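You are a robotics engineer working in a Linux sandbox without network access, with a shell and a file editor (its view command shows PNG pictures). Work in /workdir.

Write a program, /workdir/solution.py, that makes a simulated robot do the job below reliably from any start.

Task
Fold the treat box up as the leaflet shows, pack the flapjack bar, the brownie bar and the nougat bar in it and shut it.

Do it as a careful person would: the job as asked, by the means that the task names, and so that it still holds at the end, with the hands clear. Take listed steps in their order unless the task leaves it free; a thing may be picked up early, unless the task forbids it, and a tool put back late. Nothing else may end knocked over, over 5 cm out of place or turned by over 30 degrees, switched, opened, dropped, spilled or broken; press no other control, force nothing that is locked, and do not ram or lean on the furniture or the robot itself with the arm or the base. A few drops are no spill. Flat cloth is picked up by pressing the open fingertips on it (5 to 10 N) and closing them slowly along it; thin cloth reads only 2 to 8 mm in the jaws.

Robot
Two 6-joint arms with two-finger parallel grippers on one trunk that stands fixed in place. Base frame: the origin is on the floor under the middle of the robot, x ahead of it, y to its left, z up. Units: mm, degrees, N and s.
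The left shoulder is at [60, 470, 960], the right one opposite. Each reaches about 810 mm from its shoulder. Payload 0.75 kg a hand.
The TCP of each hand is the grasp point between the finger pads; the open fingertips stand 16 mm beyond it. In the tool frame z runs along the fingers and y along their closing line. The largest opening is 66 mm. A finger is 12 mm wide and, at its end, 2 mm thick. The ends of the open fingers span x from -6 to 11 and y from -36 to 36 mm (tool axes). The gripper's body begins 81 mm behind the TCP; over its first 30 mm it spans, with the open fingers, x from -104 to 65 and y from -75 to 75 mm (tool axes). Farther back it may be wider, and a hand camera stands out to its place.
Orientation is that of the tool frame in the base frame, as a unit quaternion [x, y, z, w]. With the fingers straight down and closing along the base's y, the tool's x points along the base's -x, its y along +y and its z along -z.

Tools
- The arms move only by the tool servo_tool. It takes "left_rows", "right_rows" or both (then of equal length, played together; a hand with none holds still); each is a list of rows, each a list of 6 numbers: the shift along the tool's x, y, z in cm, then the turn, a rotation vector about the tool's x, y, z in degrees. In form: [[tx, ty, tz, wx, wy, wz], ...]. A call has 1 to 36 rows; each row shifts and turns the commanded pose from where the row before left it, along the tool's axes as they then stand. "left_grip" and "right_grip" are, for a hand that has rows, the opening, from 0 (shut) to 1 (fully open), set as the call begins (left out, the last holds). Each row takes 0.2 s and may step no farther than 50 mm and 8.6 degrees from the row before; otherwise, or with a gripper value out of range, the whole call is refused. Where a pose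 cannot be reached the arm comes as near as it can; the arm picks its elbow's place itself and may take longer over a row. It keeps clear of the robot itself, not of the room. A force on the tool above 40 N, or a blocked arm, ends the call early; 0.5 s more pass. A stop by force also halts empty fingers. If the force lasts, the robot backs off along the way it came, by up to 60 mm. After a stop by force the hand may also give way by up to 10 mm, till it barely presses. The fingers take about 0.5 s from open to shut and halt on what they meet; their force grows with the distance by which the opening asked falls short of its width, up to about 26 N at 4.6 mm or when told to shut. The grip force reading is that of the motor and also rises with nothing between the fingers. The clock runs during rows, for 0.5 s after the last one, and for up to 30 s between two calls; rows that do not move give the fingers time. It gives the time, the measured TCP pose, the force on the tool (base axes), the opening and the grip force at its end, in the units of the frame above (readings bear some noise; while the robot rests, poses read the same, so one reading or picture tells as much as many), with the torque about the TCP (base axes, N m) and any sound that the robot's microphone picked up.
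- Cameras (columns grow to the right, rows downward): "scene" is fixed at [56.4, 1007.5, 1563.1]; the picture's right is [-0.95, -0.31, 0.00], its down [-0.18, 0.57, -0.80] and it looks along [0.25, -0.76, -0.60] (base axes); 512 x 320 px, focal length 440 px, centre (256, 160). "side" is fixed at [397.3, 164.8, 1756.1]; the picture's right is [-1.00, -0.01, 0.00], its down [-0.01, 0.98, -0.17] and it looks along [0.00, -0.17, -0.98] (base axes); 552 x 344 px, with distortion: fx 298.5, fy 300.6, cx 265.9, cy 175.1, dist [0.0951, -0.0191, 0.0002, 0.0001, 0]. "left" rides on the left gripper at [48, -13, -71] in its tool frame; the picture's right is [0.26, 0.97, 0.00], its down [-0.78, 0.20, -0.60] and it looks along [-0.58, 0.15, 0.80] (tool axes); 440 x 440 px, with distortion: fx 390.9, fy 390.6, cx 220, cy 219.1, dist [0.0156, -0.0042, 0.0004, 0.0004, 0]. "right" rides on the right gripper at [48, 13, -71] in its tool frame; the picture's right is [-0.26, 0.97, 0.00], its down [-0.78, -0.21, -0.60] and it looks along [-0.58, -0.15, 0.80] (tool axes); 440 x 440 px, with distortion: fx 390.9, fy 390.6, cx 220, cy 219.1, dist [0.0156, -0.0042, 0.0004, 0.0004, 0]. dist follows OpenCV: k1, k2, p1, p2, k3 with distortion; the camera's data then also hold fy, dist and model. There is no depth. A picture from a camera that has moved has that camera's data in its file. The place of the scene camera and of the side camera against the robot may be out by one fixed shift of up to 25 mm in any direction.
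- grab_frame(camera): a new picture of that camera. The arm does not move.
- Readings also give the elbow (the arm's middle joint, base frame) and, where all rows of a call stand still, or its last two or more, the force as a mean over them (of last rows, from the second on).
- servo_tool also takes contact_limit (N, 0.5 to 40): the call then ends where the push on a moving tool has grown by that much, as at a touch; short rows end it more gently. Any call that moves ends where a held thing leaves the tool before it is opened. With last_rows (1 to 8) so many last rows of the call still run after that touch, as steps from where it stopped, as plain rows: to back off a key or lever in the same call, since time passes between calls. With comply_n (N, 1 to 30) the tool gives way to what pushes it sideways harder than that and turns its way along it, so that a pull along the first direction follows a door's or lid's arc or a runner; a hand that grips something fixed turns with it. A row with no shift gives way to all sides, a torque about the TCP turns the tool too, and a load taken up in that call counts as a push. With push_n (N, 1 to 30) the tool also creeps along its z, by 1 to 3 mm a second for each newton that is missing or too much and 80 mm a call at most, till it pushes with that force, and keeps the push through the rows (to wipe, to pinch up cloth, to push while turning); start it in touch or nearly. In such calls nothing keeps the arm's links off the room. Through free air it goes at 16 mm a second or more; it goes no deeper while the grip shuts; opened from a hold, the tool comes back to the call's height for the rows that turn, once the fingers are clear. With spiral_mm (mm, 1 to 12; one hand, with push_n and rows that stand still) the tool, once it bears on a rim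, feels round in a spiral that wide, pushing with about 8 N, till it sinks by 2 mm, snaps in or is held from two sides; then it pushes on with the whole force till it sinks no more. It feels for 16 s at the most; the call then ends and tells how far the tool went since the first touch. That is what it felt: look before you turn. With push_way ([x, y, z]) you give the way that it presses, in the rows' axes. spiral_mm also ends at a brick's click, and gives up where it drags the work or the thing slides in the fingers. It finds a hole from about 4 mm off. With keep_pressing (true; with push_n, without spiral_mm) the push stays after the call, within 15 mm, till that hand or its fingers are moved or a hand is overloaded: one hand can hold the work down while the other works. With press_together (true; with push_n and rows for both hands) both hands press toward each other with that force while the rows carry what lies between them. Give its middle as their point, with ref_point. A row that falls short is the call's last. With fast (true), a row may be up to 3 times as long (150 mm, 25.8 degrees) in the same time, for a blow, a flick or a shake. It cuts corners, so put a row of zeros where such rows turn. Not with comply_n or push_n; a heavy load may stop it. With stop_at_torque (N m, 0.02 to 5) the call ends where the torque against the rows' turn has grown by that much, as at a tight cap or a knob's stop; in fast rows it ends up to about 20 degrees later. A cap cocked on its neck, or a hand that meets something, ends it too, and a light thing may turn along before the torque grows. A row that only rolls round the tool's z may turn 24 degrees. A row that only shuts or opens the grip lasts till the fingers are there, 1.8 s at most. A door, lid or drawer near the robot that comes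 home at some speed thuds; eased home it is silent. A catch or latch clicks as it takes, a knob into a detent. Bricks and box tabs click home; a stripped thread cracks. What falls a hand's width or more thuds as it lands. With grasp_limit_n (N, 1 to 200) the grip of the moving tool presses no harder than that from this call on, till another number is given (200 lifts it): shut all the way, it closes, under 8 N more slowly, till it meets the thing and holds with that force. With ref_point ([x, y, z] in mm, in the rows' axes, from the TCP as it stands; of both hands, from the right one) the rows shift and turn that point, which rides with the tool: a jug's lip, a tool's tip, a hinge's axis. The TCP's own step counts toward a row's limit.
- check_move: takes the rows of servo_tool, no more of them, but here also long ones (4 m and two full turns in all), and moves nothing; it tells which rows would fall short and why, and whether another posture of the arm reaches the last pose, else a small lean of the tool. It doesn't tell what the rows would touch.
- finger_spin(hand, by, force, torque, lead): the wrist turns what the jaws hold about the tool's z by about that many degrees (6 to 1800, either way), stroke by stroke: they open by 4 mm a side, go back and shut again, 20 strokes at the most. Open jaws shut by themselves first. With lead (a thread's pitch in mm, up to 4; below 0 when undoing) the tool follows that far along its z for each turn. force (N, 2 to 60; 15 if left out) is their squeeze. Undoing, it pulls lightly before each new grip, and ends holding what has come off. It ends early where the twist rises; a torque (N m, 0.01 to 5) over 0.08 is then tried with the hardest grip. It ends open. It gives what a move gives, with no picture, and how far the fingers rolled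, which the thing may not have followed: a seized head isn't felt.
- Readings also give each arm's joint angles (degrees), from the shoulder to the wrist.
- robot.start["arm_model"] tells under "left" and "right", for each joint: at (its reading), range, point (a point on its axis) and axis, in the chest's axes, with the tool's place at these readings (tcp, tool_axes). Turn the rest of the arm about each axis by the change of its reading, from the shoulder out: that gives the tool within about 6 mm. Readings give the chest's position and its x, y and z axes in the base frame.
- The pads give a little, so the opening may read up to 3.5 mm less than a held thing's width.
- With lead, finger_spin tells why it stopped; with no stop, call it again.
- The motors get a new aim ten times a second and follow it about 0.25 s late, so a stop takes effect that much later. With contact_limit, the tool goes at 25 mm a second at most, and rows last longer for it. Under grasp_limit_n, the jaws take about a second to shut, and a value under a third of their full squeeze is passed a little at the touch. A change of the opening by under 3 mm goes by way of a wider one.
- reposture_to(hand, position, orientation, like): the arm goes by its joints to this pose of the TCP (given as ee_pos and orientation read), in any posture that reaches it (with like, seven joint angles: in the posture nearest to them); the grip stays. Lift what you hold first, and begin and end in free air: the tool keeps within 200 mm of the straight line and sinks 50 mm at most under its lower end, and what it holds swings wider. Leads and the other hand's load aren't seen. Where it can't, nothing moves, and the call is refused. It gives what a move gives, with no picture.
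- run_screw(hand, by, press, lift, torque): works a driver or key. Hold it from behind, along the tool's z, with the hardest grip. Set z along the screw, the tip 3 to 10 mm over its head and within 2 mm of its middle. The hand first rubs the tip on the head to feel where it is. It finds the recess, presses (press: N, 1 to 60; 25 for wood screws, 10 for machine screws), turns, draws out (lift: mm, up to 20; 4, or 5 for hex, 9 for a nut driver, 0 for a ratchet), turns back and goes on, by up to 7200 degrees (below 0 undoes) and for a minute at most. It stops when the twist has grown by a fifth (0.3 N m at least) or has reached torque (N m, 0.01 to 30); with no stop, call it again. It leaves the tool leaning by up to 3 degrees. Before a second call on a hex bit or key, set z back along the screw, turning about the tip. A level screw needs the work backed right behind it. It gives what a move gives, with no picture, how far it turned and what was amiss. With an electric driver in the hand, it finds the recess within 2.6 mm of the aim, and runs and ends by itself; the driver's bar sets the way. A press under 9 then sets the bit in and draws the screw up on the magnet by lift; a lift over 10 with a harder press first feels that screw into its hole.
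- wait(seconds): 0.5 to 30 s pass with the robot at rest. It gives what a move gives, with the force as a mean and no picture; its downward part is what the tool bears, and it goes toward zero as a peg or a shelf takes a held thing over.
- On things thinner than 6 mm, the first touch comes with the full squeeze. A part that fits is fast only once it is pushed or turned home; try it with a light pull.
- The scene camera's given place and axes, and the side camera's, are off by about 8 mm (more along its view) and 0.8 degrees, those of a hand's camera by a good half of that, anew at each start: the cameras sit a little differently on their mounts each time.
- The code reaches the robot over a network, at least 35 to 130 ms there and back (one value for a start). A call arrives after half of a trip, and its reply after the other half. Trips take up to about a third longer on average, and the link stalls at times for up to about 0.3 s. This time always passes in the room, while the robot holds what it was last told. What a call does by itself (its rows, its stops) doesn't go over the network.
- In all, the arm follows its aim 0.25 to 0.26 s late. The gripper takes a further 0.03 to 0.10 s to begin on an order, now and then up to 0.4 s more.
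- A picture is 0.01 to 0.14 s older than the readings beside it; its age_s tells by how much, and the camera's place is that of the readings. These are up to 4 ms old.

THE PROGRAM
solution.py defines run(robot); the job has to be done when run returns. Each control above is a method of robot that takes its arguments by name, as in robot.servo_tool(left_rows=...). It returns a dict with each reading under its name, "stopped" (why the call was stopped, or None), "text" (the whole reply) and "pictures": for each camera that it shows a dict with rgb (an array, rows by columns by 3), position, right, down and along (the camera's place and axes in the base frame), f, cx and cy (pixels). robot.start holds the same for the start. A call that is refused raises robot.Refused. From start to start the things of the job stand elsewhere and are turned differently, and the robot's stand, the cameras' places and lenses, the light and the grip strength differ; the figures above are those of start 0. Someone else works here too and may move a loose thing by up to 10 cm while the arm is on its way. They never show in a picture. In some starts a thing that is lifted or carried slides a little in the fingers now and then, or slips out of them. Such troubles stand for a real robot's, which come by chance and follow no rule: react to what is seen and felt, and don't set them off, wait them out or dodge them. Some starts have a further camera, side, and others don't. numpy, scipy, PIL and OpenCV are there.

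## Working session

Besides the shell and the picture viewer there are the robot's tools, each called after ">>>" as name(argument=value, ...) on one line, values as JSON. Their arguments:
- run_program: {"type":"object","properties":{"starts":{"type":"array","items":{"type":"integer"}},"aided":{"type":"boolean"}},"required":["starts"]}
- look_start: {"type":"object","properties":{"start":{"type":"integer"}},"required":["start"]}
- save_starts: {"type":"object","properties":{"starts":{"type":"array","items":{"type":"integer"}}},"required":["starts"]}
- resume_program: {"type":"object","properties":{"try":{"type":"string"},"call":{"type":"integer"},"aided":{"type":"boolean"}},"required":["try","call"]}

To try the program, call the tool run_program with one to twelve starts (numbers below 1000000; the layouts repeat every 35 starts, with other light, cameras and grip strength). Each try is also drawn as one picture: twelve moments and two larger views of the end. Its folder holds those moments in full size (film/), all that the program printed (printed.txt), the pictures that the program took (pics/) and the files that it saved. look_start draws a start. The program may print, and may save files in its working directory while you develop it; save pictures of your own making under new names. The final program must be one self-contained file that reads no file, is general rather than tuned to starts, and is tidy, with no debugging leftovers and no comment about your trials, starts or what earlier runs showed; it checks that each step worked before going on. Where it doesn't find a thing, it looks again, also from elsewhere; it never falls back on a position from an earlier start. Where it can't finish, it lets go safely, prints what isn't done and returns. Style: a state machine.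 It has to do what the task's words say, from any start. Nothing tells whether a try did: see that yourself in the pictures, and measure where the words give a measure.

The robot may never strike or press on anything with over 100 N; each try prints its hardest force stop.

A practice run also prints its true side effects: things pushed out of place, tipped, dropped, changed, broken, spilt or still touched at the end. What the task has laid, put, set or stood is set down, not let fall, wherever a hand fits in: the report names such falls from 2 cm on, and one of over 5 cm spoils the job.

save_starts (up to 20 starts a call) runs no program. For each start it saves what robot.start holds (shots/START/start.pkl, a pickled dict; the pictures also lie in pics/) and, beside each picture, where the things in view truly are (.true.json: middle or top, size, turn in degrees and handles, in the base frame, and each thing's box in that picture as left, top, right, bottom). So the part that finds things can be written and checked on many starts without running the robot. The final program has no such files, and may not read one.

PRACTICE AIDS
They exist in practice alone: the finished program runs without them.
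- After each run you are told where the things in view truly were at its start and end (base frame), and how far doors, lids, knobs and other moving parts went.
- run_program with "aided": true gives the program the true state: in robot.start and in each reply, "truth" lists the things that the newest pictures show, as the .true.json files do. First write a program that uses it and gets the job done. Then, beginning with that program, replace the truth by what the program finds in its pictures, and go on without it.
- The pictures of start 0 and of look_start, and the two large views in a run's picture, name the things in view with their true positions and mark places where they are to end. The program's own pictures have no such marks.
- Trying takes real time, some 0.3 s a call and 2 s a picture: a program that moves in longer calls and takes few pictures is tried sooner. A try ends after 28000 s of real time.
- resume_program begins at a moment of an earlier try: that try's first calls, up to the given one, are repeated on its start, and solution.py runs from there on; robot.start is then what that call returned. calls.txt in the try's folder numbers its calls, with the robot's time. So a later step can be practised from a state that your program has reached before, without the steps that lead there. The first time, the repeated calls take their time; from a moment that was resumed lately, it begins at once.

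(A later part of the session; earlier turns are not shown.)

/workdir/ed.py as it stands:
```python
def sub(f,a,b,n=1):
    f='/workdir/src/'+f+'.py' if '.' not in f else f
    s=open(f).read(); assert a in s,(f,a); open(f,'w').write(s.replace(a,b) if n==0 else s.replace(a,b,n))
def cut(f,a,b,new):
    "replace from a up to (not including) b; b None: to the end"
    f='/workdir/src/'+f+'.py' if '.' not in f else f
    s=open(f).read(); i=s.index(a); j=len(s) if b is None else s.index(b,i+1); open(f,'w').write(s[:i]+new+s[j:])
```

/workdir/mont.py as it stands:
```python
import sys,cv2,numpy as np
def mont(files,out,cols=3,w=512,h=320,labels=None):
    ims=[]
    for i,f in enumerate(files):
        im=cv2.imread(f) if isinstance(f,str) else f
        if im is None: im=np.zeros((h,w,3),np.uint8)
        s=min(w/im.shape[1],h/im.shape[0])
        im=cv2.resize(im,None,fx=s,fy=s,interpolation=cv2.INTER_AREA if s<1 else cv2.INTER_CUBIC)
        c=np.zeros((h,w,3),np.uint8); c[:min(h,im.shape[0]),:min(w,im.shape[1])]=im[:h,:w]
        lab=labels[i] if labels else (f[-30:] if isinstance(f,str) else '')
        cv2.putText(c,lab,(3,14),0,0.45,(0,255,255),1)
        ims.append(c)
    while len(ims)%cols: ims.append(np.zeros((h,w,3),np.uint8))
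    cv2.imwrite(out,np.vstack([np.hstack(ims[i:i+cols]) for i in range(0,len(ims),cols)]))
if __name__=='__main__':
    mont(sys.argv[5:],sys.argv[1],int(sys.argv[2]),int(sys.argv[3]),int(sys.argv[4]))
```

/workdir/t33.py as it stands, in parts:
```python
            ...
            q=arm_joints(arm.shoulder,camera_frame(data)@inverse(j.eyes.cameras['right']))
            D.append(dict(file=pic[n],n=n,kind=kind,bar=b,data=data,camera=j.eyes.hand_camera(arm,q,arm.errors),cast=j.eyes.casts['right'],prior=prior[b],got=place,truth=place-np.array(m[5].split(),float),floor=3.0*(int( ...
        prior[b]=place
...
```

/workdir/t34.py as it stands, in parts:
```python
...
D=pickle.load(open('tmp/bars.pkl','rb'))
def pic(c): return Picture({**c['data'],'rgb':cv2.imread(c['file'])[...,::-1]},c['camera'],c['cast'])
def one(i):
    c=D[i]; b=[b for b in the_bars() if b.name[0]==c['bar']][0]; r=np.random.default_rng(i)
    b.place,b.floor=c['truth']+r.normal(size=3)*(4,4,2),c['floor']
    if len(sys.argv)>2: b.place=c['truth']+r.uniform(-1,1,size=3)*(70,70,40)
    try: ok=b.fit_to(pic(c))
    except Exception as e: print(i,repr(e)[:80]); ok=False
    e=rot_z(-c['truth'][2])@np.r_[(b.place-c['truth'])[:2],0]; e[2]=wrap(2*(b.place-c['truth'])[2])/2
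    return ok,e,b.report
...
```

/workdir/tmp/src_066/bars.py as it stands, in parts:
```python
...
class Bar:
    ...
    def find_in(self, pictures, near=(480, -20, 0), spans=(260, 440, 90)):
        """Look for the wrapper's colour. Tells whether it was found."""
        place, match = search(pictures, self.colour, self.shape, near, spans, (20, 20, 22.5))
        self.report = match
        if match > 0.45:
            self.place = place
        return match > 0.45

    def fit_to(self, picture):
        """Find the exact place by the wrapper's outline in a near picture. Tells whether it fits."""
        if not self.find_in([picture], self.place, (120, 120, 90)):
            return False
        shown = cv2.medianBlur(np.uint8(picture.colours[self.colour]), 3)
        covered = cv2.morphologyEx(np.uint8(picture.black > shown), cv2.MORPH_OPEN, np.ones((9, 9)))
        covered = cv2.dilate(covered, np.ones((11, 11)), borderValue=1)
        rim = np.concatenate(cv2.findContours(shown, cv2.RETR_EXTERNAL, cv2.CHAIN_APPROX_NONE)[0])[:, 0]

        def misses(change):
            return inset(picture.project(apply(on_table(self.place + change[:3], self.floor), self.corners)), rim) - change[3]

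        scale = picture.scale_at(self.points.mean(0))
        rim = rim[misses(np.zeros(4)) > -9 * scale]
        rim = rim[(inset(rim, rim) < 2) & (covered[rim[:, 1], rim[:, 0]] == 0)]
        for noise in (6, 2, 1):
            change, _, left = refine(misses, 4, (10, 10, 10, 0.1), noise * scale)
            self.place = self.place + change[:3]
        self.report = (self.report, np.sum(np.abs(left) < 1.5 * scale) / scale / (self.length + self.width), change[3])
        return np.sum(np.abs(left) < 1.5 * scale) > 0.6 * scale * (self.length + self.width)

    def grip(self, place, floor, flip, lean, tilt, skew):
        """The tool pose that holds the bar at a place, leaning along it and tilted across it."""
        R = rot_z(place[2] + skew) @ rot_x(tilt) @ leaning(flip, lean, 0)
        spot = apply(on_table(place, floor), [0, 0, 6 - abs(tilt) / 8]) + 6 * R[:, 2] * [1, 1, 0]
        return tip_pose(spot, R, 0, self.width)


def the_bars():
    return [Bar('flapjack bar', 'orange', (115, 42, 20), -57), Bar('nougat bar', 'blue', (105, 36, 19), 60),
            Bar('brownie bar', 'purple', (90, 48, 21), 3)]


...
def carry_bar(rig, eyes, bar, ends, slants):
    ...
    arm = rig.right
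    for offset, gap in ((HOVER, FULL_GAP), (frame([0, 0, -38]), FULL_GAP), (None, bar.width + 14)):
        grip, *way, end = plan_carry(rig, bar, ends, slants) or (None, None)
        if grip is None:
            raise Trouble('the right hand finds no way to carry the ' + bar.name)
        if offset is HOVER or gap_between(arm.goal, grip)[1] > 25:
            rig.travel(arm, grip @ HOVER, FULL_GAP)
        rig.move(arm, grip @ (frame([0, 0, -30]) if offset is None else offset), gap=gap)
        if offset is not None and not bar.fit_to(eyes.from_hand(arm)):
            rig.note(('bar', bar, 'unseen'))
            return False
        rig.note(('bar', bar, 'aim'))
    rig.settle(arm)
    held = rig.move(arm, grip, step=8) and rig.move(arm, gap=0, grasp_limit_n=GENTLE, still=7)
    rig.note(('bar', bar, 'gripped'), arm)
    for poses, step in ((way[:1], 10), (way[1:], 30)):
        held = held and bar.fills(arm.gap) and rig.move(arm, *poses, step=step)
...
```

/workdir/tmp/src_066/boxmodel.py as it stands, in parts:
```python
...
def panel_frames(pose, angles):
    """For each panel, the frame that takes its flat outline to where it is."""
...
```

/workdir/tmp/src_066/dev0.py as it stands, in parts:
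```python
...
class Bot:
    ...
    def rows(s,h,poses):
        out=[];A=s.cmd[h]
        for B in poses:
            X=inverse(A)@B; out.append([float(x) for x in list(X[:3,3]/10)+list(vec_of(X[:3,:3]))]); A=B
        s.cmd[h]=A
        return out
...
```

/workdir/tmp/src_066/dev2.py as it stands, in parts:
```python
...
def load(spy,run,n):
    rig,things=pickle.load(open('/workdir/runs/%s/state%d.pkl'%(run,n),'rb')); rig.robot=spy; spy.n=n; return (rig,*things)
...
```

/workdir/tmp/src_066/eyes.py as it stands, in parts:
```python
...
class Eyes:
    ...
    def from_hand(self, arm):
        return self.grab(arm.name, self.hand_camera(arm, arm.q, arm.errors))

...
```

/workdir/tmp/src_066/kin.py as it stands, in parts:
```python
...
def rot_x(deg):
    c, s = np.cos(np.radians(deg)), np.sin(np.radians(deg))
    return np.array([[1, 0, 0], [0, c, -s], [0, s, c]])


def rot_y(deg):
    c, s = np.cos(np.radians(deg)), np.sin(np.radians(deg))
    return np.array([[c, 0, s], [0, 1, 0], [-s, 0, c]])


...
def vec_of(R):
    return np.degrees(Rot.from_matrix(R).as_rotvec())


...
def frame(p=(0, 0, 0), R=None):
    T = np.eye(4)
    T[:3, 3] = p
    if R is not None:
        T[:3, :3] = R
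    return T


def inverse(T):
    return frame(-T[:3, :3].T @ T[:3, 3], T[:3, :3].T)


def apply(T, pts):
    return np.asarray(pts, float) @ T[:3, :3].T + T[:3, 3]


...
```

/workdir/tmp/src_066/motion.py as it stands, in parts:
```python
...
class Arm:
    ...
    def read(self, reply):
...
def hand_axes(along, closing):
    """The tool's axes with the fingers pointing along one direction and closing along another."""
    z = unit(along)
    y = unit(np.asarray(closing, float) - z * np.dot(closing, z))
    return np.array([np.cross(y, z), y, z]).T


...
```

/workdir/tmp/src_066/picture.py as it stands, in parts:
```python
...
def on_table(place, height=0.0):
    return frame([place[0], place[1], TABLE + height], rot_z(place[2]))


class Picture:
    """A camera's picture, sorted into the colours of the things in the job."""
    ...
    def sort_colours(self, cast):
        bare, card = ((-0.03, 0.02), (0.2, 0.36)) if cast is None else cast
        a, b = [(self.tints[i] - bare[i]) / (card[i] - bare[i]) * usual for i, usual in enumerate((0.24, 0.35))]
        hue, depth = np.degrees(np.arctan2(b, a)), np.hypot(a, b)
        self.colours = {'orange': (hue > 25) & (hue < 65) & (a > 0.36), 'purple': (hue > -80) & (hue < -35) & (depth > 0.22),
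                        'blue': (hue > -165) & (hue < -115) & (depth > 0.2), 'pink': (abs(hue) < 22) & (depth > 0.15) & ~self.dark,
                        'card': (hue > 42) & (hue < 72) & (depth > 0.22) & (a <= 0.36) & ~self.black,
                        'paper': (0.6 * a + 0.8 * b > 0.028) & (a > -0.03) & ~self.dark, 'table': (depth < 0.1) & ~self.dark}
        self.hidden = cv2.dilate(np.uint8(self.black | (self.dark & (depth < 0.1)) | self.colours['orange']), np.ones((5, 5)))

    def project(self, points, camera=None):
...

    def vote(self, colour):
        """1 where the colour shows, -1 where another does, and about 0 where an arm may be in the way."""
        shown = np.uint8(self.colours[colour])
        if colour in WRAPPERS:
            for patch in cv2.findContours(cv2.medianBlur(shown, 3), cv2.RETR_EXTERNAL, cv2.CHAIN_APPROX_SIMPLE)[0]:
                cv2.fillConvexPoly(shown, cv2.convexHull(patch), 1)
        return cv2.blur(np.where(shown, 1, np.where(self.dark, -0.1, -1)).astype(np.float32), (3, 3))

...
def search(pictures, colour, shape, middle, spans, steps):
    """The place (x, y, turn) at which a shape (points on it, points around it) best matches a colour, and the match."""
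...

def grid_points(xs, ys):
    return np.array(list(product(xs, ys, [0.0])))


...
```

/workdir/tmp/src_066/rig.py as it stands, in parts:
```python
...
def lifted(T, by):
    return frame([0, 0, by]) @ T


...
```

View /workdir/tmp/m.png

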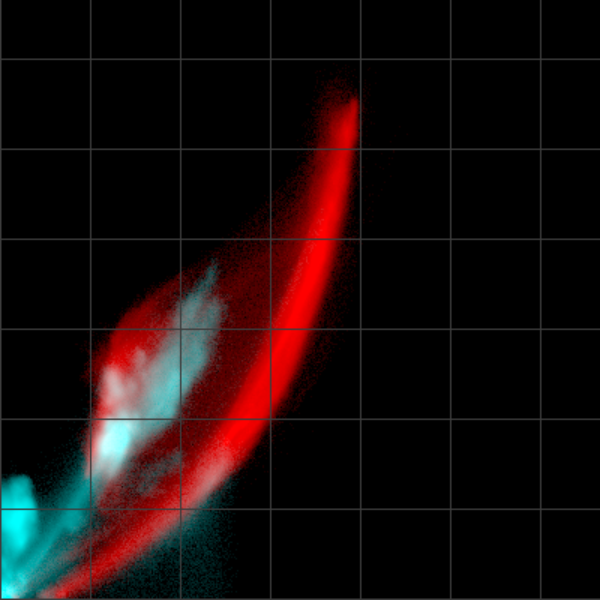

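```bash
cd /workdir && cat > e5.py <<'E'
from ed import *
sub('picture',"""        self.colours = {'orange': (hue > 25) & (hue < 65) & (a > 0.36), 'purple': (hue > -80) & (hue < -35) & (depth > 0.22),
""","""        ruddy = a > 0.25 + 0.38 * b
        self.colours = {'orange': (hue > 20) & (hue < 65) & ruddy, 'purple': (hue > -80) & (hue < -35) & (depth > 0.22),
""")
sub('picture',"(depth > 0.22) & (a <= 0.36) & ~self.black","(depth > 0.22) & ~ruddy & ~self.black")
cut('bars',"    def fit_to(self, picture):","    def grip(",'''    def fit_to(self, picture):
        """Find the exact place, at which the bar covers most of its colour in a near picture. Tells whether it fits."""
        vote, known = picture.vote(self.colour), self.place

        def covered(place):
            outline = cv2.convexHull(np.int32(16 * picture.project(apply(on_table(place, self.floor), self.corners))))
            return vote[cv2.fillConvexPoly(np.zeros(vote.shape, np.uint8), outline, 1, shift=4) > 0]

        def merit(place):
            return covered(place).sum() - 2 * np.linalg.norm((place - known)[:2])

        self.find_in([picture], known, (120, 120, 90))
        place = max((climb(merit, guess) for guess in (known, self.place)), key=merit)
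        votes = covered(place)
        fits = votes.sum() > max(0.75 * np.abs(votes).sum(), 4000)
        self.report = (votes.sum() / np.abs(votes).sum(), votes.sum() // 100)
        self.place = place if fits else known
        return fits

''')
sub('picture',"def grid_points(",'''def climb(merit, place):
    """The place (x, y, turn) near the one given that has the most merit."""
    best = merit(place)
    for step in (6, 2, 0.7):
        for _ in range(20):
            value, near = max(((merit(place + by), place + by) for by in product((-step, 0, step), repeat=3)), key=lambda pair: pair[0])
            if value <= best:
                break
            best, place = value, near
    return place


def grid_points(''')
E
python3 e5.py; sed -i 's/Pool(8)/Pool(2)/' t34.py; time python3 t34.py 40
```

```text
299 unseen 1 pct50/90/99/100 [[ 1.6  5.7 12.  24.5]
 [ 1.   3.6  6.6  8.3]
 [ 0.4  1.2  6.6 10. ]]
38
31 062_start21/pics/152_right.png n aim 0.0 True [ 7.8 -0.8  1.2] [1.0, 254.0]
35 062_start21/pics/814_right.png f moved 3.0 True [-0.8  5.3  4.8] [1.0, 208.0]
37 062_start21/pics/830_right.png n aim 0.0 True [ 9.8 -0.5  0.1] [1.0, 256.0]
38 062_start21/pics/846_right.png n moved 3.0 True [16.3  0.3 -0.8] [0.9399999976158142, 95.0]
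47 062_start34/pics/945_right.png f moved 3.0 True [ 4.3 -4.7  6.9] [0.9900000095367432, 206.0]
50 062_start34/pics/969_right.png n moved 3.0 True [ 8.8 -1.9  0. ] [0.8999999761581421, 123.0]
51 062_start34/pics/975_right.png b aim 0.0 True [ 0.9  4.6 -0.5] [1.0, 176.0]
52 062_start34/pics/977_right.png b aim 0.0 True [ 1.6  4.5 -0.1] [1.0, 360.0]
55 062_start34/pics/1002_right.png b aim 0.0 True [ 7.1  0.2 -0.6] [1.0, 383.0]
83 065_start16/pics/796_right.png f moved 3.0 True [ 0.3 -6.6  6.6] [1.0, 195.0]
86 065_start16/pics/821_right.png n moved 3.0 True [ 8.9 -1.7 -1.4] [0.8799999952316284, 108.0]
99 065_start18/pics/855_right.png f aim 0.0 True [-6.8 -4.7  0.8] [0.9700000286102295, 211.0]
100 065_start18/pics/857_right.png f aim 0.0 True [-8.6 -5.2  0.3] [0.9700000286102295, 382.0]
102 065_start18/pics/888_right.png n aim 0.0 True [ 2.2 -5.8  0.7] [0.9599999785423279, 147.0]
103 065_start18/pics/890_right.png n aim 0.0 True [ 0.1 -7.4 -0.7] [0.9399999976158142, 308.0]
105 065_start18/pics/918_right.png b aim 0.0 True [7.8 0.8 1. ] [0.949999988079071, 161.0]
106 065_start18/pics/920_right.png b aim 0.0 True [ 9.4  2.  -1. ] [0.9200000166893005, 370.0]
109 065_start3/pics/110_right.png f aim 0.0 True [8.3 3.4 0. ] [0.9900000095367432, 290.0]
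136 065_start9/pics/711_right.png f moved 3.0 True [-2.5  4.1  6. ] [1.0, 194.0]
140 065_start9/pics/752_right.png n aim 0.0 True [-2.   4.1 -0.4] [1.0, 274.0]
161 066_start20/pics/747_right.png n moved 3.0 True [11.9  0.2 -1.2] [0.7799999713897705, 124.0]
173 066_start23/pics/834_right.png f moved 3.0 True [ 3.6 -6.8  7.2] [1.0, 214.0]
186 066_start24/pics/799_right.png f aim 0.0 True [-1.7  4.6 -0. ] [0.9800000190734863, 192.0]
187 066_start24/pics/801_right.png f aim 0.0 True [-1.6  4.7 -1. ] [0.9900000095367432, 343.0]
188 066_start24/pics/817_right.png f moved 3.0 True [-0.8 -2.9  4.5] [1.0, 202.0]
190 066_start24/pics/826_right.png n aim 0.0 True [-9.2 -3.7  0.1] [0.9700000286102295, 249.0]
206 066_start25/pics/774_right.png n moved 3.0 True [ 8.3 -0.3 -0.5] [0.9300000071525574, 125.0]
212 066_start26/pics/877_right.png f moved 3.0 True [-3.6  6.2  4.4] [1.0, 192.0]
224 066_start28/pics/791_right.png n moved 3.0 True [-3.6 -4.1  0. ] [0.9399999976158142, 156.0]
225 066_start28/pics/797_right.png n aim 3.0 True [ 5.6 -4.8 -0.5] [0.9200000166893005, 124.0]
226 066_start28/pics/799_right.png n aim 3.0 True [-3.2 -4.7 -0.7] [0.949999988079071, 253.0]
227 066_start28/pics/819_right.png n moved 3.0 False [-2.6  9.  -1.1] [0.8899999856948853, 30.0]
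229 066_start28/pics/837_right.png f aim 3.0 True [-11.8   1.2   0.2] [0.9300000071525574, 193.0]
246 066_start29/pics/106_right.png f aim 3.0 True [ 3.7 -4.2 -0.7] [0.9800000190734863, 366.0]
260 066_start29/pics/868_right.png b aim 0.0 True [0.1 4.1 0.4] [1.0, 415.0]
270 066_start3/pics/831_right.png f moved 3.0 True [ 0.2 -5.6  5.6] [1.0, 238.0]
273 066_start3/pics/854_right.png n moved 3.0 True [16.4 -1.3  0.1] [0.9399999976158142, 116.0]
275 066_start3/pics/863_right.png f unseen 3.0 True [-24.5  -8.3  10. ] [0.9800000190734863, 415.0]
real	0m12.627s
user	0m24.870s
sys	0m0.056s
```

```bash
cd /workdir && cat > t35.py <<'E'
from t34 import *
from mont import mont
ims=[]
for i in map(int,sys.argv[1:]):
    c=D[i]; p=pic(c); b=[b for b in the_bars() if b.name[0]==c['bar']][0]
    im=cv2.imread(c['file']); v=np.uint8(np.stack([p.vote(b.colour)*100+100]*2+[p.colours[b.colour]*255],-1))
    for x in (im,v): cv2.polylines(x,[cv2.convexHull(np.int32(p.project(apply(on_table(c['truth'],c['floor']),b.corners))))],True,(0,255,0),1)
    ims+=[im,v]
mont(ims,'tmp/m.png',6,220,220)
E
python3 t35.py 38 47 83 161 173 229 273 275 106
```

```text
(no output)
```

View /workdir/tmp/m.png

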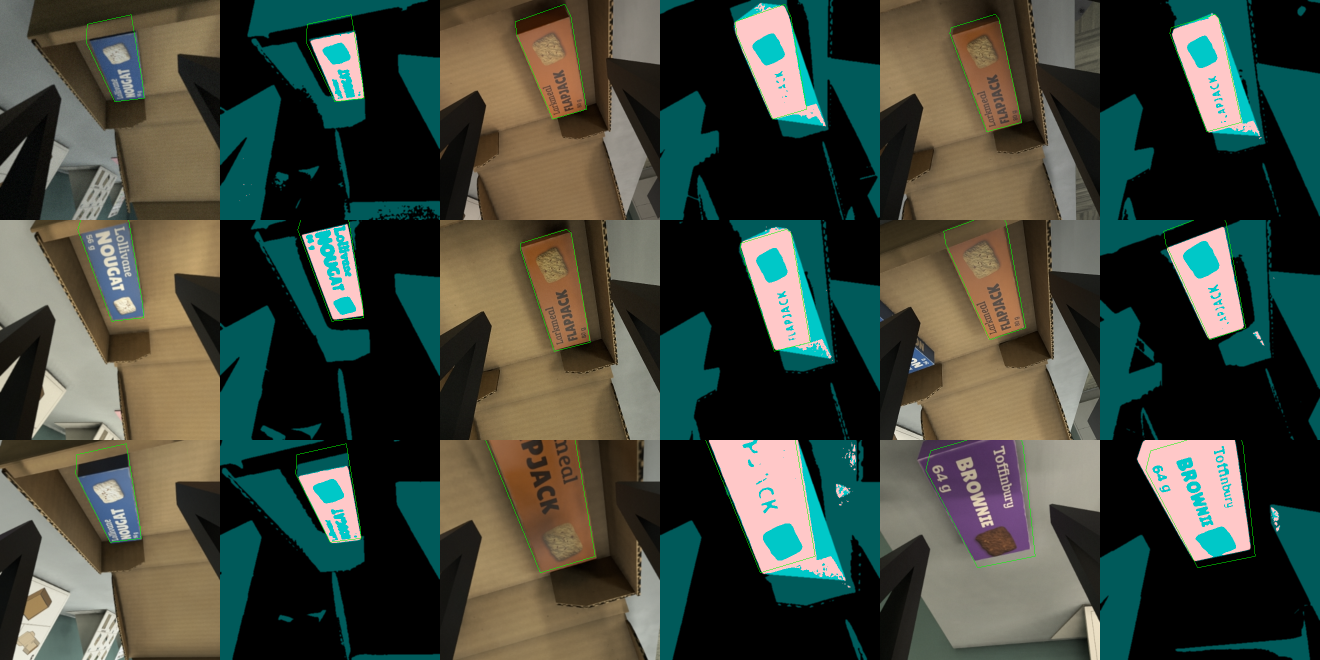

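```bash
cd /workdir && cat > e6.py <<'E'
from ed import *
sub('picture',"ruddy = a > 0.25 + 0.38 * b","ruddy = a > 0.25 + 0.38 * b + 0.07 * self.dark")
sub('bars',"def fit_to(self, picture):","def fit_to(self, picture, box):")
sub('bars',"""        vote, known = picture.vote(self.colour), self.place

        def covered(place):
            outline = cv2.convexHull(np.int32(16 * picture.project(apply(on_table(place, self.floor), self.corners))))
            return vote[cv2.fillConvexPoly(np.zeros(vote.shape, np.uint8), outline, 1, shift=4) > 0]
""","""        vote, known, frames = picture.vote(self.colour), self.place, panel_frames(box.pose, box.angles)
        vote[(vote < 0) & picture.area_of(np.concatenate([apply(frames[name], PANELS[name].outline) for name in FRONT]))] = -0.1

        def covered(place):
            return vote[picture.area_of(apply(on_table(place, self.floor), self.corners))]
""")
sub('bars',"bar.fit_to(eyes.from_hand(arm))","bar.fit_to(eyes.from_hand(arm), rig.box)",0)
sub('bars',"(votes.sum() / np.abs(votes).sum(), votes.sum() // 100)","(float(votes.sum() / (1 + np.abs(votes).sum())), int(votes.sum() // 100))")
sub('picture',"    def vote(self",'''    def area_of(self, corners):
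        """The pixels in which a convex body shows."""
        outline = cv2.convexHull(np.int32(16 * np.clip(self.project(corners), -2000, 2000)))
        return cv2.fillConvexPoly(np.zeros(self.light.shape, np.uint8), outline, 1, shift=4) > 0

    def vote(self''')
sub('t34.py',"b.fit_to(pic(c))","b.fit_to(pic(c),c['box'])")
sub('t33.py',"D.append(dict(","D.append(dict(box=pickle.load(open([f for f in js if int(re.findall(r'\\d+',f)[-1])<n][-1],'rb')).box,")
E
python3 e6.py; python3 t33.py; time python3 t34.py 40; python3 t34.py 0 far; cat t20.py | head -40
```

```text
299
299 unseen 1 pct50/90/99/100 [[ 1.6  5.6  9.9 16.4]
 [ 1.   3.1  4.8  7.4]
 [ 0.4  1.   1.6  3.4]]
27
31 062_start21/pics/152_right.png n aim 0.0 True [ 7.8 -0.8  1.2] [1.0, 254.0]
37 062_start21/pics/830_right.png n aim 0.0 True [ 9.8 -0.5  0.1] [1.0, 256.0]
38 062_start21/pics/846_right.png n moved 3.0 True [13.3  0.5 -1.5] [0.95, 95.0]
50 062_start34/pics/969_right.png n moved 3.0 True [ 8.8 -1.9  0. ] [0.9, 123.0]
51 062_start34/pics/975_right.png b aim 0.0 True [ 0.9  4.6 -0.5] [1.0, 176.0]
52 062_start34/pics/977_right.png b aim 0.0 True [ 1.6  4.5 -0.1] [1.0, 360.0]
55 062_start34/pics/1002_right.png b aim 0.0 True [ 7.1  0.2 -0.6] [1.0, 383.0]
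86 065_start16/pics/821_right.png n moved 3.0 True [ 8.9 -1.7 -1.4] [0.88, 108.0]
99 065_start18/pics/855_right.png f aim 0.0 True [-6.8 -4.7  0.8] [0.97, 211.0]
100 065_start18/pics/857_right.png f aim 0.0 True [-8.6 -5.2  0.3] [0.97, 382.0]
102 065_start18/pics/888_right.png n aim 0.0 True [ 2.2 -5.8  0.7] [0.96, 147.0]
103 065_start18/pics/890_right.png n aim 0.0 True [ 0.1 -7.4 -0.7] [0.94, 308.0]
105 065_start18/pics/918_right.png b aim 0.0 True [7.8 0.8 1. ] [0.95, 161.0]
106 065_start18/pics/920_right.png b aim 0.0 True [ 9.4  2.  -1. ] [0.92, 370.0]
109 065_start3/pics/110_right.png f aim 0.0 True [8.3 3.4 0. ] [0.99, 290.0]
140 065_start9/pics/752_right.png n aim 0.0 True [-2.   4.1 -0.4] [1.0, 274.0]
186 066_start24/pics/799_right.png f aim 0.0 True [-1.7  4.6 -0. ] [0.98, 192.0]
187 066_start24/pics/801_right.png f aim 0.0 True [-1.6  4.7 -0.4] [0.98, 340.0]
190 066_start24/pics/826_right.png n aim 0.0 True [-9.2 -3.7  0.1] [0.97, 249.0]
206 066_start25/pics/774_right.png n moved 3.0 True [ 8.3 -0.3 -0.5] [0.93, 125.0]
224 066_start28/pics/791_right.png n moved 3.0 True [-3.6 -4.1  0. ] [0.94, 156.0]
225 066_start28/pics/797_right.png n aim 3.0 True [-1.8 -4.6 -0.5] [0.92, 124.0]
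226 066_start28/pics/799_right.png n aim 3.0 True [-3.2 -4.7 -0.7] [0.95, 253.0]
227 066_start28/pics/819_right.png n moved 3.0 False [-2.6  9.  -1.1] [0.89, 30.0]
260 066_start29/pics/868_right.png b aim 0.0 True [0.1 4.1 0.4] [1.0, 415.0]
273 066_start3/pics/854_right.png n moved 3.0 True [16.4 -1.3  0.1] [0.94, 116.0]
275 066_start3/pics/863_right.png f unseen 3.0 True [-11.4  -1.1  -0. ] [0.99, 387.0]
299 unseen 2 pct50/90/99/100 [[ 1.5  5.9 14.4 43.6]
 [ 1.   3.   5.5 19.5]
 [ 0.4  1.   1.9 44.6]]
30
from vz import *
from bars import *
from t12 import pics,truth
import os
if not os.path.exists('tmp/ov.pkl'):
    D={}
    for s in range(35):
        box,ps=pics(s); place,_=search(ps,'paper',leaflet_shape(),[650,100,0],(120,255,40),(15,15,8))
        D[s]=(box.place,[(p.data,p.camera,cast_of([p],blank_and_table(box))) for p in ps],apply(on_table(place),leaflet_shape()[0]))
    pickle.dump(D,open('tmp/ov.pkl','wb'))
D=pickle.load(open('tmp/ov.pkl','rb'))
if __name__=='__main__':
    xs,ys=np.arange(900,100,-10),np.arange(900,-700,-10); G=(grid_points(xs,ys)+[0,0,TABLE]).reshape(len(xs),len(ys),3)
    ims=[]
    for s in range(35):
        p=Picture(*D[s][1][0]); c=classes(p); im=np.stack([p.at(c[...,i],G) for i in range(3)],-1)
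        ims.append(cv2.resize(im,(240,120),interpolation=cv2.INTER_NEAREST))
    mont(ims,'tmp/a.png',5,240,120,[str(s) for s in range(35)])
real	0m14.993s
user	0m28.978s
sys	0m0.174s
```

```bash
cd /workdir && cat t12.py | head -20; cat > t36.py <<'E'
from t20 import *
from t12 import truth
M=[]
for s in range(35):
    ps=[Picture(*p) for p in D[s][1]]; r=[]
    for b in the_bars():
        for use in (ps[:1],ps):
            b.find_in(use); r.append(b.report)
    M.append(r)
np.set_printoptions(precision=2,suppress=True); print(np.sort(M,0)[[0,1,2,3,5,17]])
E
python3 t36.py; cp src/picture.py tmp/pn.py; cp tmp/src_066/picture.py src/; python3 t36.py; cp tmp/pn.py src/picture.py
```

```text
import sys,pickle,time,json; sys.path.insert(0,'src')
from eyes import *
from mont import mont
np.set_printoptions(suppress=True,linewidth=200,precision=1)
def truth(s):
    return {x['name']:x for c in ('scene','side','left','right') for x in json.load(open(f'shots/{s}/pics/000_{c}.true.json'))['things']}
def pics(s):
    d=pickle.load(open(f'shots/{s}/start.pkl','rb')); t=truth(s)['treat box']
    box=Box(); box.place=np.r_[t['centre'][:2],t['yaw']]; out=[]
    for c in ('scene','side'):
        p=Picture(d['pictures'][c],camera_frame(d['pictures'][c])); p.sort_colours(cast_of([p],WORKTOP)); place_camera(p,box,True)
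        out.append(Picture(p.data,p.camera,cast_of([p],blank_and_table(box))))
    return box,out
def classes(p):
    im=np.zeros(p.light.shape+(3,),np.uint8); im[~p.dark]=(0,90,0)
    for k,c in dict(table=(130,130,130),paper=(255,255,255),card=(0,220,220),pink=(180,180,255),orange=(0,100,255),purple=(200,0,160),blue=(255,80,0)).items(): im[p.colours[k]]=c
    return im
if __name__=='__main__':
    ims=[]
    for s in (0,3,9,15,24,27):
[[0.17 0.37 0.2  0.44 0.23 0.39]
 [0.24 0.4  0.21 0.49 0.38 0.48]
 [0.35 0.45 0.37 0.51 0.39 0.57]
 [0.38 0.51 0.38 0.51 0.45 0.59]
 [0.43 0.54 0.41 0.6  0.51 0.61]
 [0.62 0.74 0.6  0.68 0.61 0.73]]
[[0.17 0.37 0.2  0.44 0.23 0.39]
 [0.24 0.4  0.21 0.49 0.38 0.48]
 [0.35 0.44 0.37 0.51 0.39 0.57]
 [0.36 0.51 0.38 0.51 0.45 0.59]
 [0.47 0.54 0.41 0.6  0.51 0.61]
 [0.65 0.74 0.6  0.68 0.61 0.73]]
```

```bash
cd /workdir && cat > t37.py <<'E'
"first strokes"
import glob,re,sys,collections
K={'right side':'R','left side':'L','right lid wing':'RW','left lid wing':'LW','lid flap':'flap'}
S=collections.defaultdict(list); rows=[]
for d in sorted(sum((glob.glob('runs/%s_start*'%r) for r in sys.argv[1].split(',')),[])):
    t=open(d+'/out.txt').read()
    for blk in t.split('## '):
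        m=re.search(r'(\d+) == (.*?) (left|right) (-?\d+) (-?1) \((.*?)\)',blk)
        if not m or 'square' in blk[:20]: continue
        k=K[m[2]]; L=blk.split('\n')
        ang=lambda l:int((re.search(r' %s=(-?\d+)'%k,l) or [0,0])[1])
        st=[l for l in L if ' stage ' in l]; sh=[l for l in L if ' shut ' in l]; top=[l for l in L if ' top ' in l]; lk=[l for l in L if 'LOOK' in l]
        if not lk or not top: continue
        stop='!' if 'force on' in blk else '?' if '!!' in blk else ''
        S[d[5:].replace('_start','_'),k].append('%d>%d%s'%(ang(top[0]),ang(lk[0]),stop))
        if sh and ang(st[0])<6:
            g=re.search(r'shut ([\d.]+) lean (\S+) e \[(.*?)\] g (\S+) F \[(.*?)\]',sh[0]); a=re.search(r'anchor \[(.*?)\]',st[1])[1].split()
            rows.append((k,ang(top[0]),d[5:],m[1],m[3][0],m[4],m[5],m[6],'est',re.search(r'stage (\S+)',st[0])[1],'anc',a[0],a[2],'lean',g[2],'g',g[4],'F',*g[5].split(),'a',ang(sh[0]),'gtop',re.search(r' g (\S+)',top[0])[1],stop))
if len(sys.argv)>2:
    for r in sorted(rows):
        if eval(sys.argv[2]): print(*r)
else:
    for d in dict.fromkeys(d for d,k in S): print(d,' | '.join(' '.join(S[d,k]) for k in K.values()))
E
python3 t37.py 066
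```

```text
066_1 16>16 73>36 120>70 144>85? | 8>8 57>29 105>48 139>81? | 21>21 120>67 162>95 | 50>23 109>62 160>94 166>98 | 53>25 105>60
066_20 12>12 56>30 114>57 144>85 | 12>12 60>32 118>68 142>86 | 13>13 89>64 166>97 | 19>19 109>62 166>97 | 52>27 104>60
066_22 12>12 61>31 117>61 114>68! 141>84? | 39>15 73>35 114>66 141>83? | 19>19 114>66 161>95 | 0>1 0>1 0>1 0>1 0>1 1>1? 0>0 0>0 0>0 | 
066_23 13>13 58>31 121>70 144>85? | 0>0? 0>0? 14>14 64>35 114>61 145>85? | 14>14 61>31 118>69 165>98 | 18>18 101>57 165>98 | 52>27 105>60
066_24 44>17 83>46 141>83? | 42>19 85>48 142>83 | 20>20 118>64 164>96 | 7>7 76>41? 118>69 162>95 | 53>27 105>60
066_25 44>18 80>44 142>84 | 0>0? 44>20? 84>47? 145>81? | 21>21 122>70 163>96 | 47>24 119>61 162>96 | 54>25 108>62
066_26 13>13 61>31 120>66 146>86 | 40>19? 80>43 142>83 | 21>21 116>67 98>67! 160>94 | 1>1? 0>0? 0>0 1>2 2>2 55>24 120>56 162>95 | 51>26 104>59
066_28 17>17 76>41 142>83 148>89? | 41>19 82>45 139>81 | 22>22 121>70 162>95 | 50>24 116>67 160>94 | 56>26 101>60
066_29 16>16 66>36 115>66 145>86? | 42>20? 71>37 117>68 146>86 | 17>17 65>36? 116>70 164>97 | 48>25 117>60 164>96 | 50>26 110>63
066_3 40>18 82>46 141>84 | 41>20 81>45 133>76! 142>85? 145>85 149>90? | 22>22 123>71 165>96 | 47>24 118>62 162>95 | 53>25 112>65
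066_31 9>9 55>29 111>64 142>84? | 12>12 61>31? 107>29 102>47 141>82 |  |  | 
066_7 17>16 68>36 118>68 148>85? | 42>19 83>46? 138>80? | 20>20 116>67 164>96 | 12>12 62>32? 115>64 165>88 169>101 | 54>25 105>60
```

```bash
cd /workdir && python3 t37.py 065,066 "r[0] in ('LW','L') and (r[1]<15 or r[0]=='LW')" | cut -c1-150; grep -h '!!' runs/066_*/out.txt | grep -v "heard\|force on" | sed -E 's/.*!! [0-9]+ //; s/[0-9.]+/N/g; s/rows? N(, N)*//g' | cut -c1-130 | sort | uniq -c | sort -rn | head
```

```text
L 0 066_start23 225 l 60 1 0, 0 est 0 anc 10.4 7.8 lean -1.9 g 47.2/0 F -3 5 3 a 0 gtop 47.2/0 ?
L 0 066_start23 245 l 60 1 0, 0 est 1 anc 11.7 4.7 lean -1.6 g 47.2/0 F -3 5 2 a 0 gtop 47.2/0 ?
L 0 066_start25 191 l 0 1 0, 0 est 0 anc 10.1 10.8 lean -2.7 g 48.0/0 F -1 2 3 a 0 gtop 48.0/0 ?
L 8 066_start1 204 l 60 1 0, 0 est 0 anc 9.8 0.9 lean -2.4 g 55.9/9 F -5 4 26 a 0 gtop 46.0/0 
L 12 066_start20 185 l 0 1 0, 0 est 0 anc 13.1 2. lean -2.5 g 60.1/8 F -8 6 26 a 0 gtop 44.6/0 
L 12 066_start31 225 l 60 1 0, 0 est 0 anc 12.6 0.6 lean -2.6 g 58.1/9 F -7 5 25 a 0 gtop 45.2/0 
L 14 066_start23 262 l 60 1 0, 0 est 1 anc 12.1 0.8 lean -2.3 g 60.1/8 F -8 4 25 a 0 gtop 45.7/0 
LW 0 065_start16 503 l 0 1 0, 0 est 0 anc 19.3 0.6 lean -1.9 g 57.0/8 F -8 4 25 a 0 gtop 42.9/0 
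LW 0 066_start22 583 l 0 1 0, 0 est 0 anc 19.1 0.3 lean -2.0 g 57.3/6 F -6 2 21 a 1 gtop 43.4/0 
LW 0 066_start22 603 l 0 1 0, 0 est -6 anc 19.6 1.4 lean -1.9 g 47.0/2 F -8 5 27 a 0 gtop 45.6/0 
LW 0 066_start22 623 l 0 1 0, 0 est -4 anc 22.4 1.7 lean -2.5 g 46.9/1 F -8 5 26 a 0 gtop 45.9/0 
LW 0 066_start22 643 l 0 1 0, 0 est -5 anc 18.6 1.2 lean -2.0 g 47.2/2 F -10 5 24 a 0 gtop 45.8/0 
LW 0 066_start22 663 l 0 1 0, 0 est -5 anc 20. 1.6 lean -2.4 g 47.4/2 F -8 4 25 a 0 gtop 46.1/0 
LW 0 066_start22 702 l 0 1 0, 0 est -13 anc 21.6 1.4 lean -2.3 g 47.7/1 F -4 3 25 a 0 gtop 46.2/0 
LW 0 066_start22 738 l 0 1 0, 0 est 17 anc 21.9 0.5 lean 0.3 g 60.6/8 F -9 3 23 a 1 gtop 29.9/0 
LW 0 066_start22 759 l 0 1 0, 0 est -6 anc 21.7 1.6 lean -2.6 g 46.7/1 F -9 5 30 a 0 gtop 45.8/0 
LW 0 066_start26 544 l 0 1 0, 0 est 10 anc 21.5 0.6 lean 0.3 g 61.1/6 F -5 2 17 a 1 gtop 33.5/0 ?
LW 0 066_start26 564 l 0 1 0, 0 est -4 anc 21.1 1.5 lean -2.0 g 46.5/2 F -10 7 29 a 0 gtop 45.3/0 
LW 1 065_start13 526 l 0 1 0, 0 est 0 anc 18.5 4.7 lean -2.2 g 64.1/0 F 0 0 4 a 1 gtop 64.1/0 !
LW 1 066_start22 682 l 0 1 0, 0 est 4 anc 19.9 3.9 lean -1.5 g 44.6/0 F -2 4 2 a 1 gtop 42.9/0 ?
LW 1 066_start26 524 l 0 1 0, 0 est 0 anc 20.4 7.1 lean -2.1 g 45.9/0 F -2 4 2 a 1 gtop 45.0/0 ?
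LW 1 066_start26 600 l 0 1 0, 0 est 9 anc 20.3 0.4 lean 0.3 g 59.8/10 F -10 6 27 a 1 gtop 34.4/0 
LW 2 066_start26 620 l 0 1 0, 0 est 7 anc 19.9 0.6 lean 0.2 g 58.3/10 F -7 3 25 a 2 gtop 34.4/0 
LW 5 065_start16 521 l 0 1 0, 0 est 2 anc 19.8 0.6 lean -1.8 g 58.2/9 F -9 4 29 a 1 gtop 45.0/0 
LW 6 065_start13 560 l 0 1 0, 0 est 35 anc 27.9 0.6 lean -0.1 g 49.7/3 F -5 3 21 a 0 gtop 22.3/0 
LW 6 065_start13 581 l 0 1 0, 0 est 36 anc 27.6 0.7 lean -0.0 g 48.7/3 F -3 5 23 a 0 gtop 23.5/0 
LW 6 065_start13 603 l 0 1 0, 0 est 40 anc 28.7 0.6 lean -0.0 g 47.5/3 F -5 5 24 a 0 gtop 22.1/0 
LW 6 065_start13 622 l 0 1 0, 0 est 39 anc 29.2 0.9 lean -0.2 g 52.1/6 F -4 4 24 a 0 gtop 23.0/0 
LW 6 065_start13 642 l 0 1 0, 0 est 38 anc 27.8 0.8 lean -0.1 g 48.0/3 F -5 4 25 a 0 gtop 22.8/0 
LW 6 065_start13 664 l 0 1 0, 0 est 37 anc 28.1 0.9 lean -0.2 g 51.6/6 F -4 2 24 a 0 gtop 23.5/0 
LW 6 065_start13 686 l 0 1 0, 0 est 38 anc 28.6 0.7 lean -0.1 g 48.0/5 F -5 4 26 a 0 gtop 23.5/0 
LW 7 066_start24 571 l 0 1 0, 0 est 0 anc 19.2 1.3 lean -2.2 g 65.1/9 F -13 6 28 a 1 gtop 43.0/0 
LW 9 065_start13 541 l 0 1 0, 0 est 1 anc 20.7 0.8 lean -2.4 g 58.8/8 F -6 6 24 a 1 gtop 41.3/0 
LW 12 066_start7 591 l 0 1 0, 0 est 0 anc 18.6 1.2 lean -2.3 g 56.0/7 F -10 6 28 a 1 gtop 44.1/0 
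LW 18 066_start23 606 l 0 1 0, 0 est 0 anc 19.4 0.6 lean -2.3 g 59.0/9 F -8 4 25 a 1 gtop 44.3/0 
LW 19 066_start20 510 l 0 1 0, 0 est 0 anc 20.1 0.9 lean -2.3 g 58.7/8 F -6 2 28 a 0 gtop 42.2/0 
LW 47 066_start25 513 l 0 1 0, 0 est 0 anc 19.3 0.2 lean -2.4 g 55.7/8 F -5 1 25 a 0 gtop 48.3/8 
LW 47 066_start3 622 l 0 1 0, 0 est 0 anc 19.7 -0.1 lean -2.3 g 56.0/7 F -7 4 21 a 1 gtop 48.3/8 
LW 48 065_start15 587 l 0 1 0, 0 est 0 anc 18.5 1.1 lean -2.4 g 55.9/10 F -10 6 27 a 0 gtop 48.9/8 
LW 48 066_start29 623 l 0 1 0, 0 est 0 anc 20.3 0.9 lean -2.5 g 56.8/8 F -7 5 23 a 1 gtop 49.6/8 
LW 50 065_start17 663 l 0 1 0, 0 est 0 anc 20.3 -1.2 lean -2.5 g 57.4/6 F -6 4 24 a 0 gtop 51.8/11 
LW 50 066_start1 559 l 0 1 0, 0 est 0 anc 19.3 -0.2 lean -2.3 g 57.7/9 F -7 2 25 a 0 gtop 50.7/10 
LW 50 066_start28 536 l 0 1 0, 0 est 0 anc 20.7 0.4 lean -2.3 g 58.3/9 F -7 4 26 a 0 gtop 51.1/10 
LW 51 065_start18 626 l 0 1 0, 0 est 0 anc 19.3 0.2 lean -2.2 g 57.8/8 F -9 4 26 a 1 gtop 52.1/10 
LW 51 065_start6 470 l 0 1 0, 0 est 0 anc 19.9 0.7 lean -2.2 g 65.8/8 F -11 4 30 a 0 gtop 51.4/10 
LW 51 065_start8 631 l 0 1 0, 0 est 0 anc 19.9 0.8 lean -2.1 g 58.3/9 F -10 6 27 a 1 gtop 51.0/10 
LW 52 065_start1 493 l 0 1 0, 0 est 0 anc 20.6 0.1 lean -1.9 g 59.5/9 F -7 3 28 a 1 gtop 53.0/12 
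LW 52 065_start19 531 l 0 1 0, 0 est 0 anc 19.9 0.7 lean -2.3 g 59.0/9 F -9 7 26 a 1 gtop 52.1/11 
LW 52 065_start9 487 l 0 1 0, 0 est 0 anc 19.6 0.6 lean -2.4 g 58.5/8 F -9 4 26 a 1 gtop 51.7/11 
LW 55 066_start26 640 l 0 1 0, 0 est 5 anc 19.6 0.4 lean -2.3 g 58.0/6 F -8 5 24 a 2 gtop 48.4/10 
LW 56 065_start16 540 l 0 1 0, 0 est 4 anc 19.1 0.5 lean -2.3 g 55.8/9 F -9 5 24 a 5 gtop 47.0/9 
     38 ["left hand out of reach, approached as far as the arm can:  (: the arm would meet the robot's body; short by N mm and N degrees)"
     25 ['stopped in  (left hand): the held thing left the tool; the commanded pose is now the measured one']
      5 ['stopped in  (right hand): the held thing left the tool; the commanded pose is now the measured one']
      1 ['left hand out of reach, approached as far as the arm can:  (: the arm is stretched; short by N mm and N degrees)']
      1 ['left hand out of reach, approached as far as the arm can:  (: joint N at its end (N is at the shoulder); short by N mm and N deg
```

```bash
cd /workdir && cat > solution.py <<'E'
import sys,re; sys.path.insert(0,'/workdir/src')
from job import *
def run(robot):
    f=open('out.txt','w'); s=robot.start
    T0=frame(s['left_ee_pos'],Rot.from_quat(s['left_orientation']).as_matrix())
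    def ok(T):
        A=lifted(T,100); rows=[]
        for a,b in ((T0,A),(A,T)):
            d=inverse(a)@b; rows.append([float(v) for v in np.r_[d[:3,3]/10,vec_of(d[:3,:3])]])
        t=robot.check_move(left_rows=rows)['text']
        m=re.findall(r"body; short by ([\d.]+)",t)
        return m[-1] if m else ('0' if 'short' not in t else t[:200])
    for y,side,tilt in ((70,1,0),(130,1,0),(260,1,0),(260,-1,0),(260,1,15),(260,1,-15),(70,1,15),(70,1,-15)):
        print(y,side,tilt,[(x,ok(frame([x,y,735],rot_y(2.5)@rot_x(tilt)@hand_axes([0,0,-1],[side,0,0])))) for x in (230,245,255,265,275,285,295)],file=f,flush=True)
E
```

```text
(no output)
```

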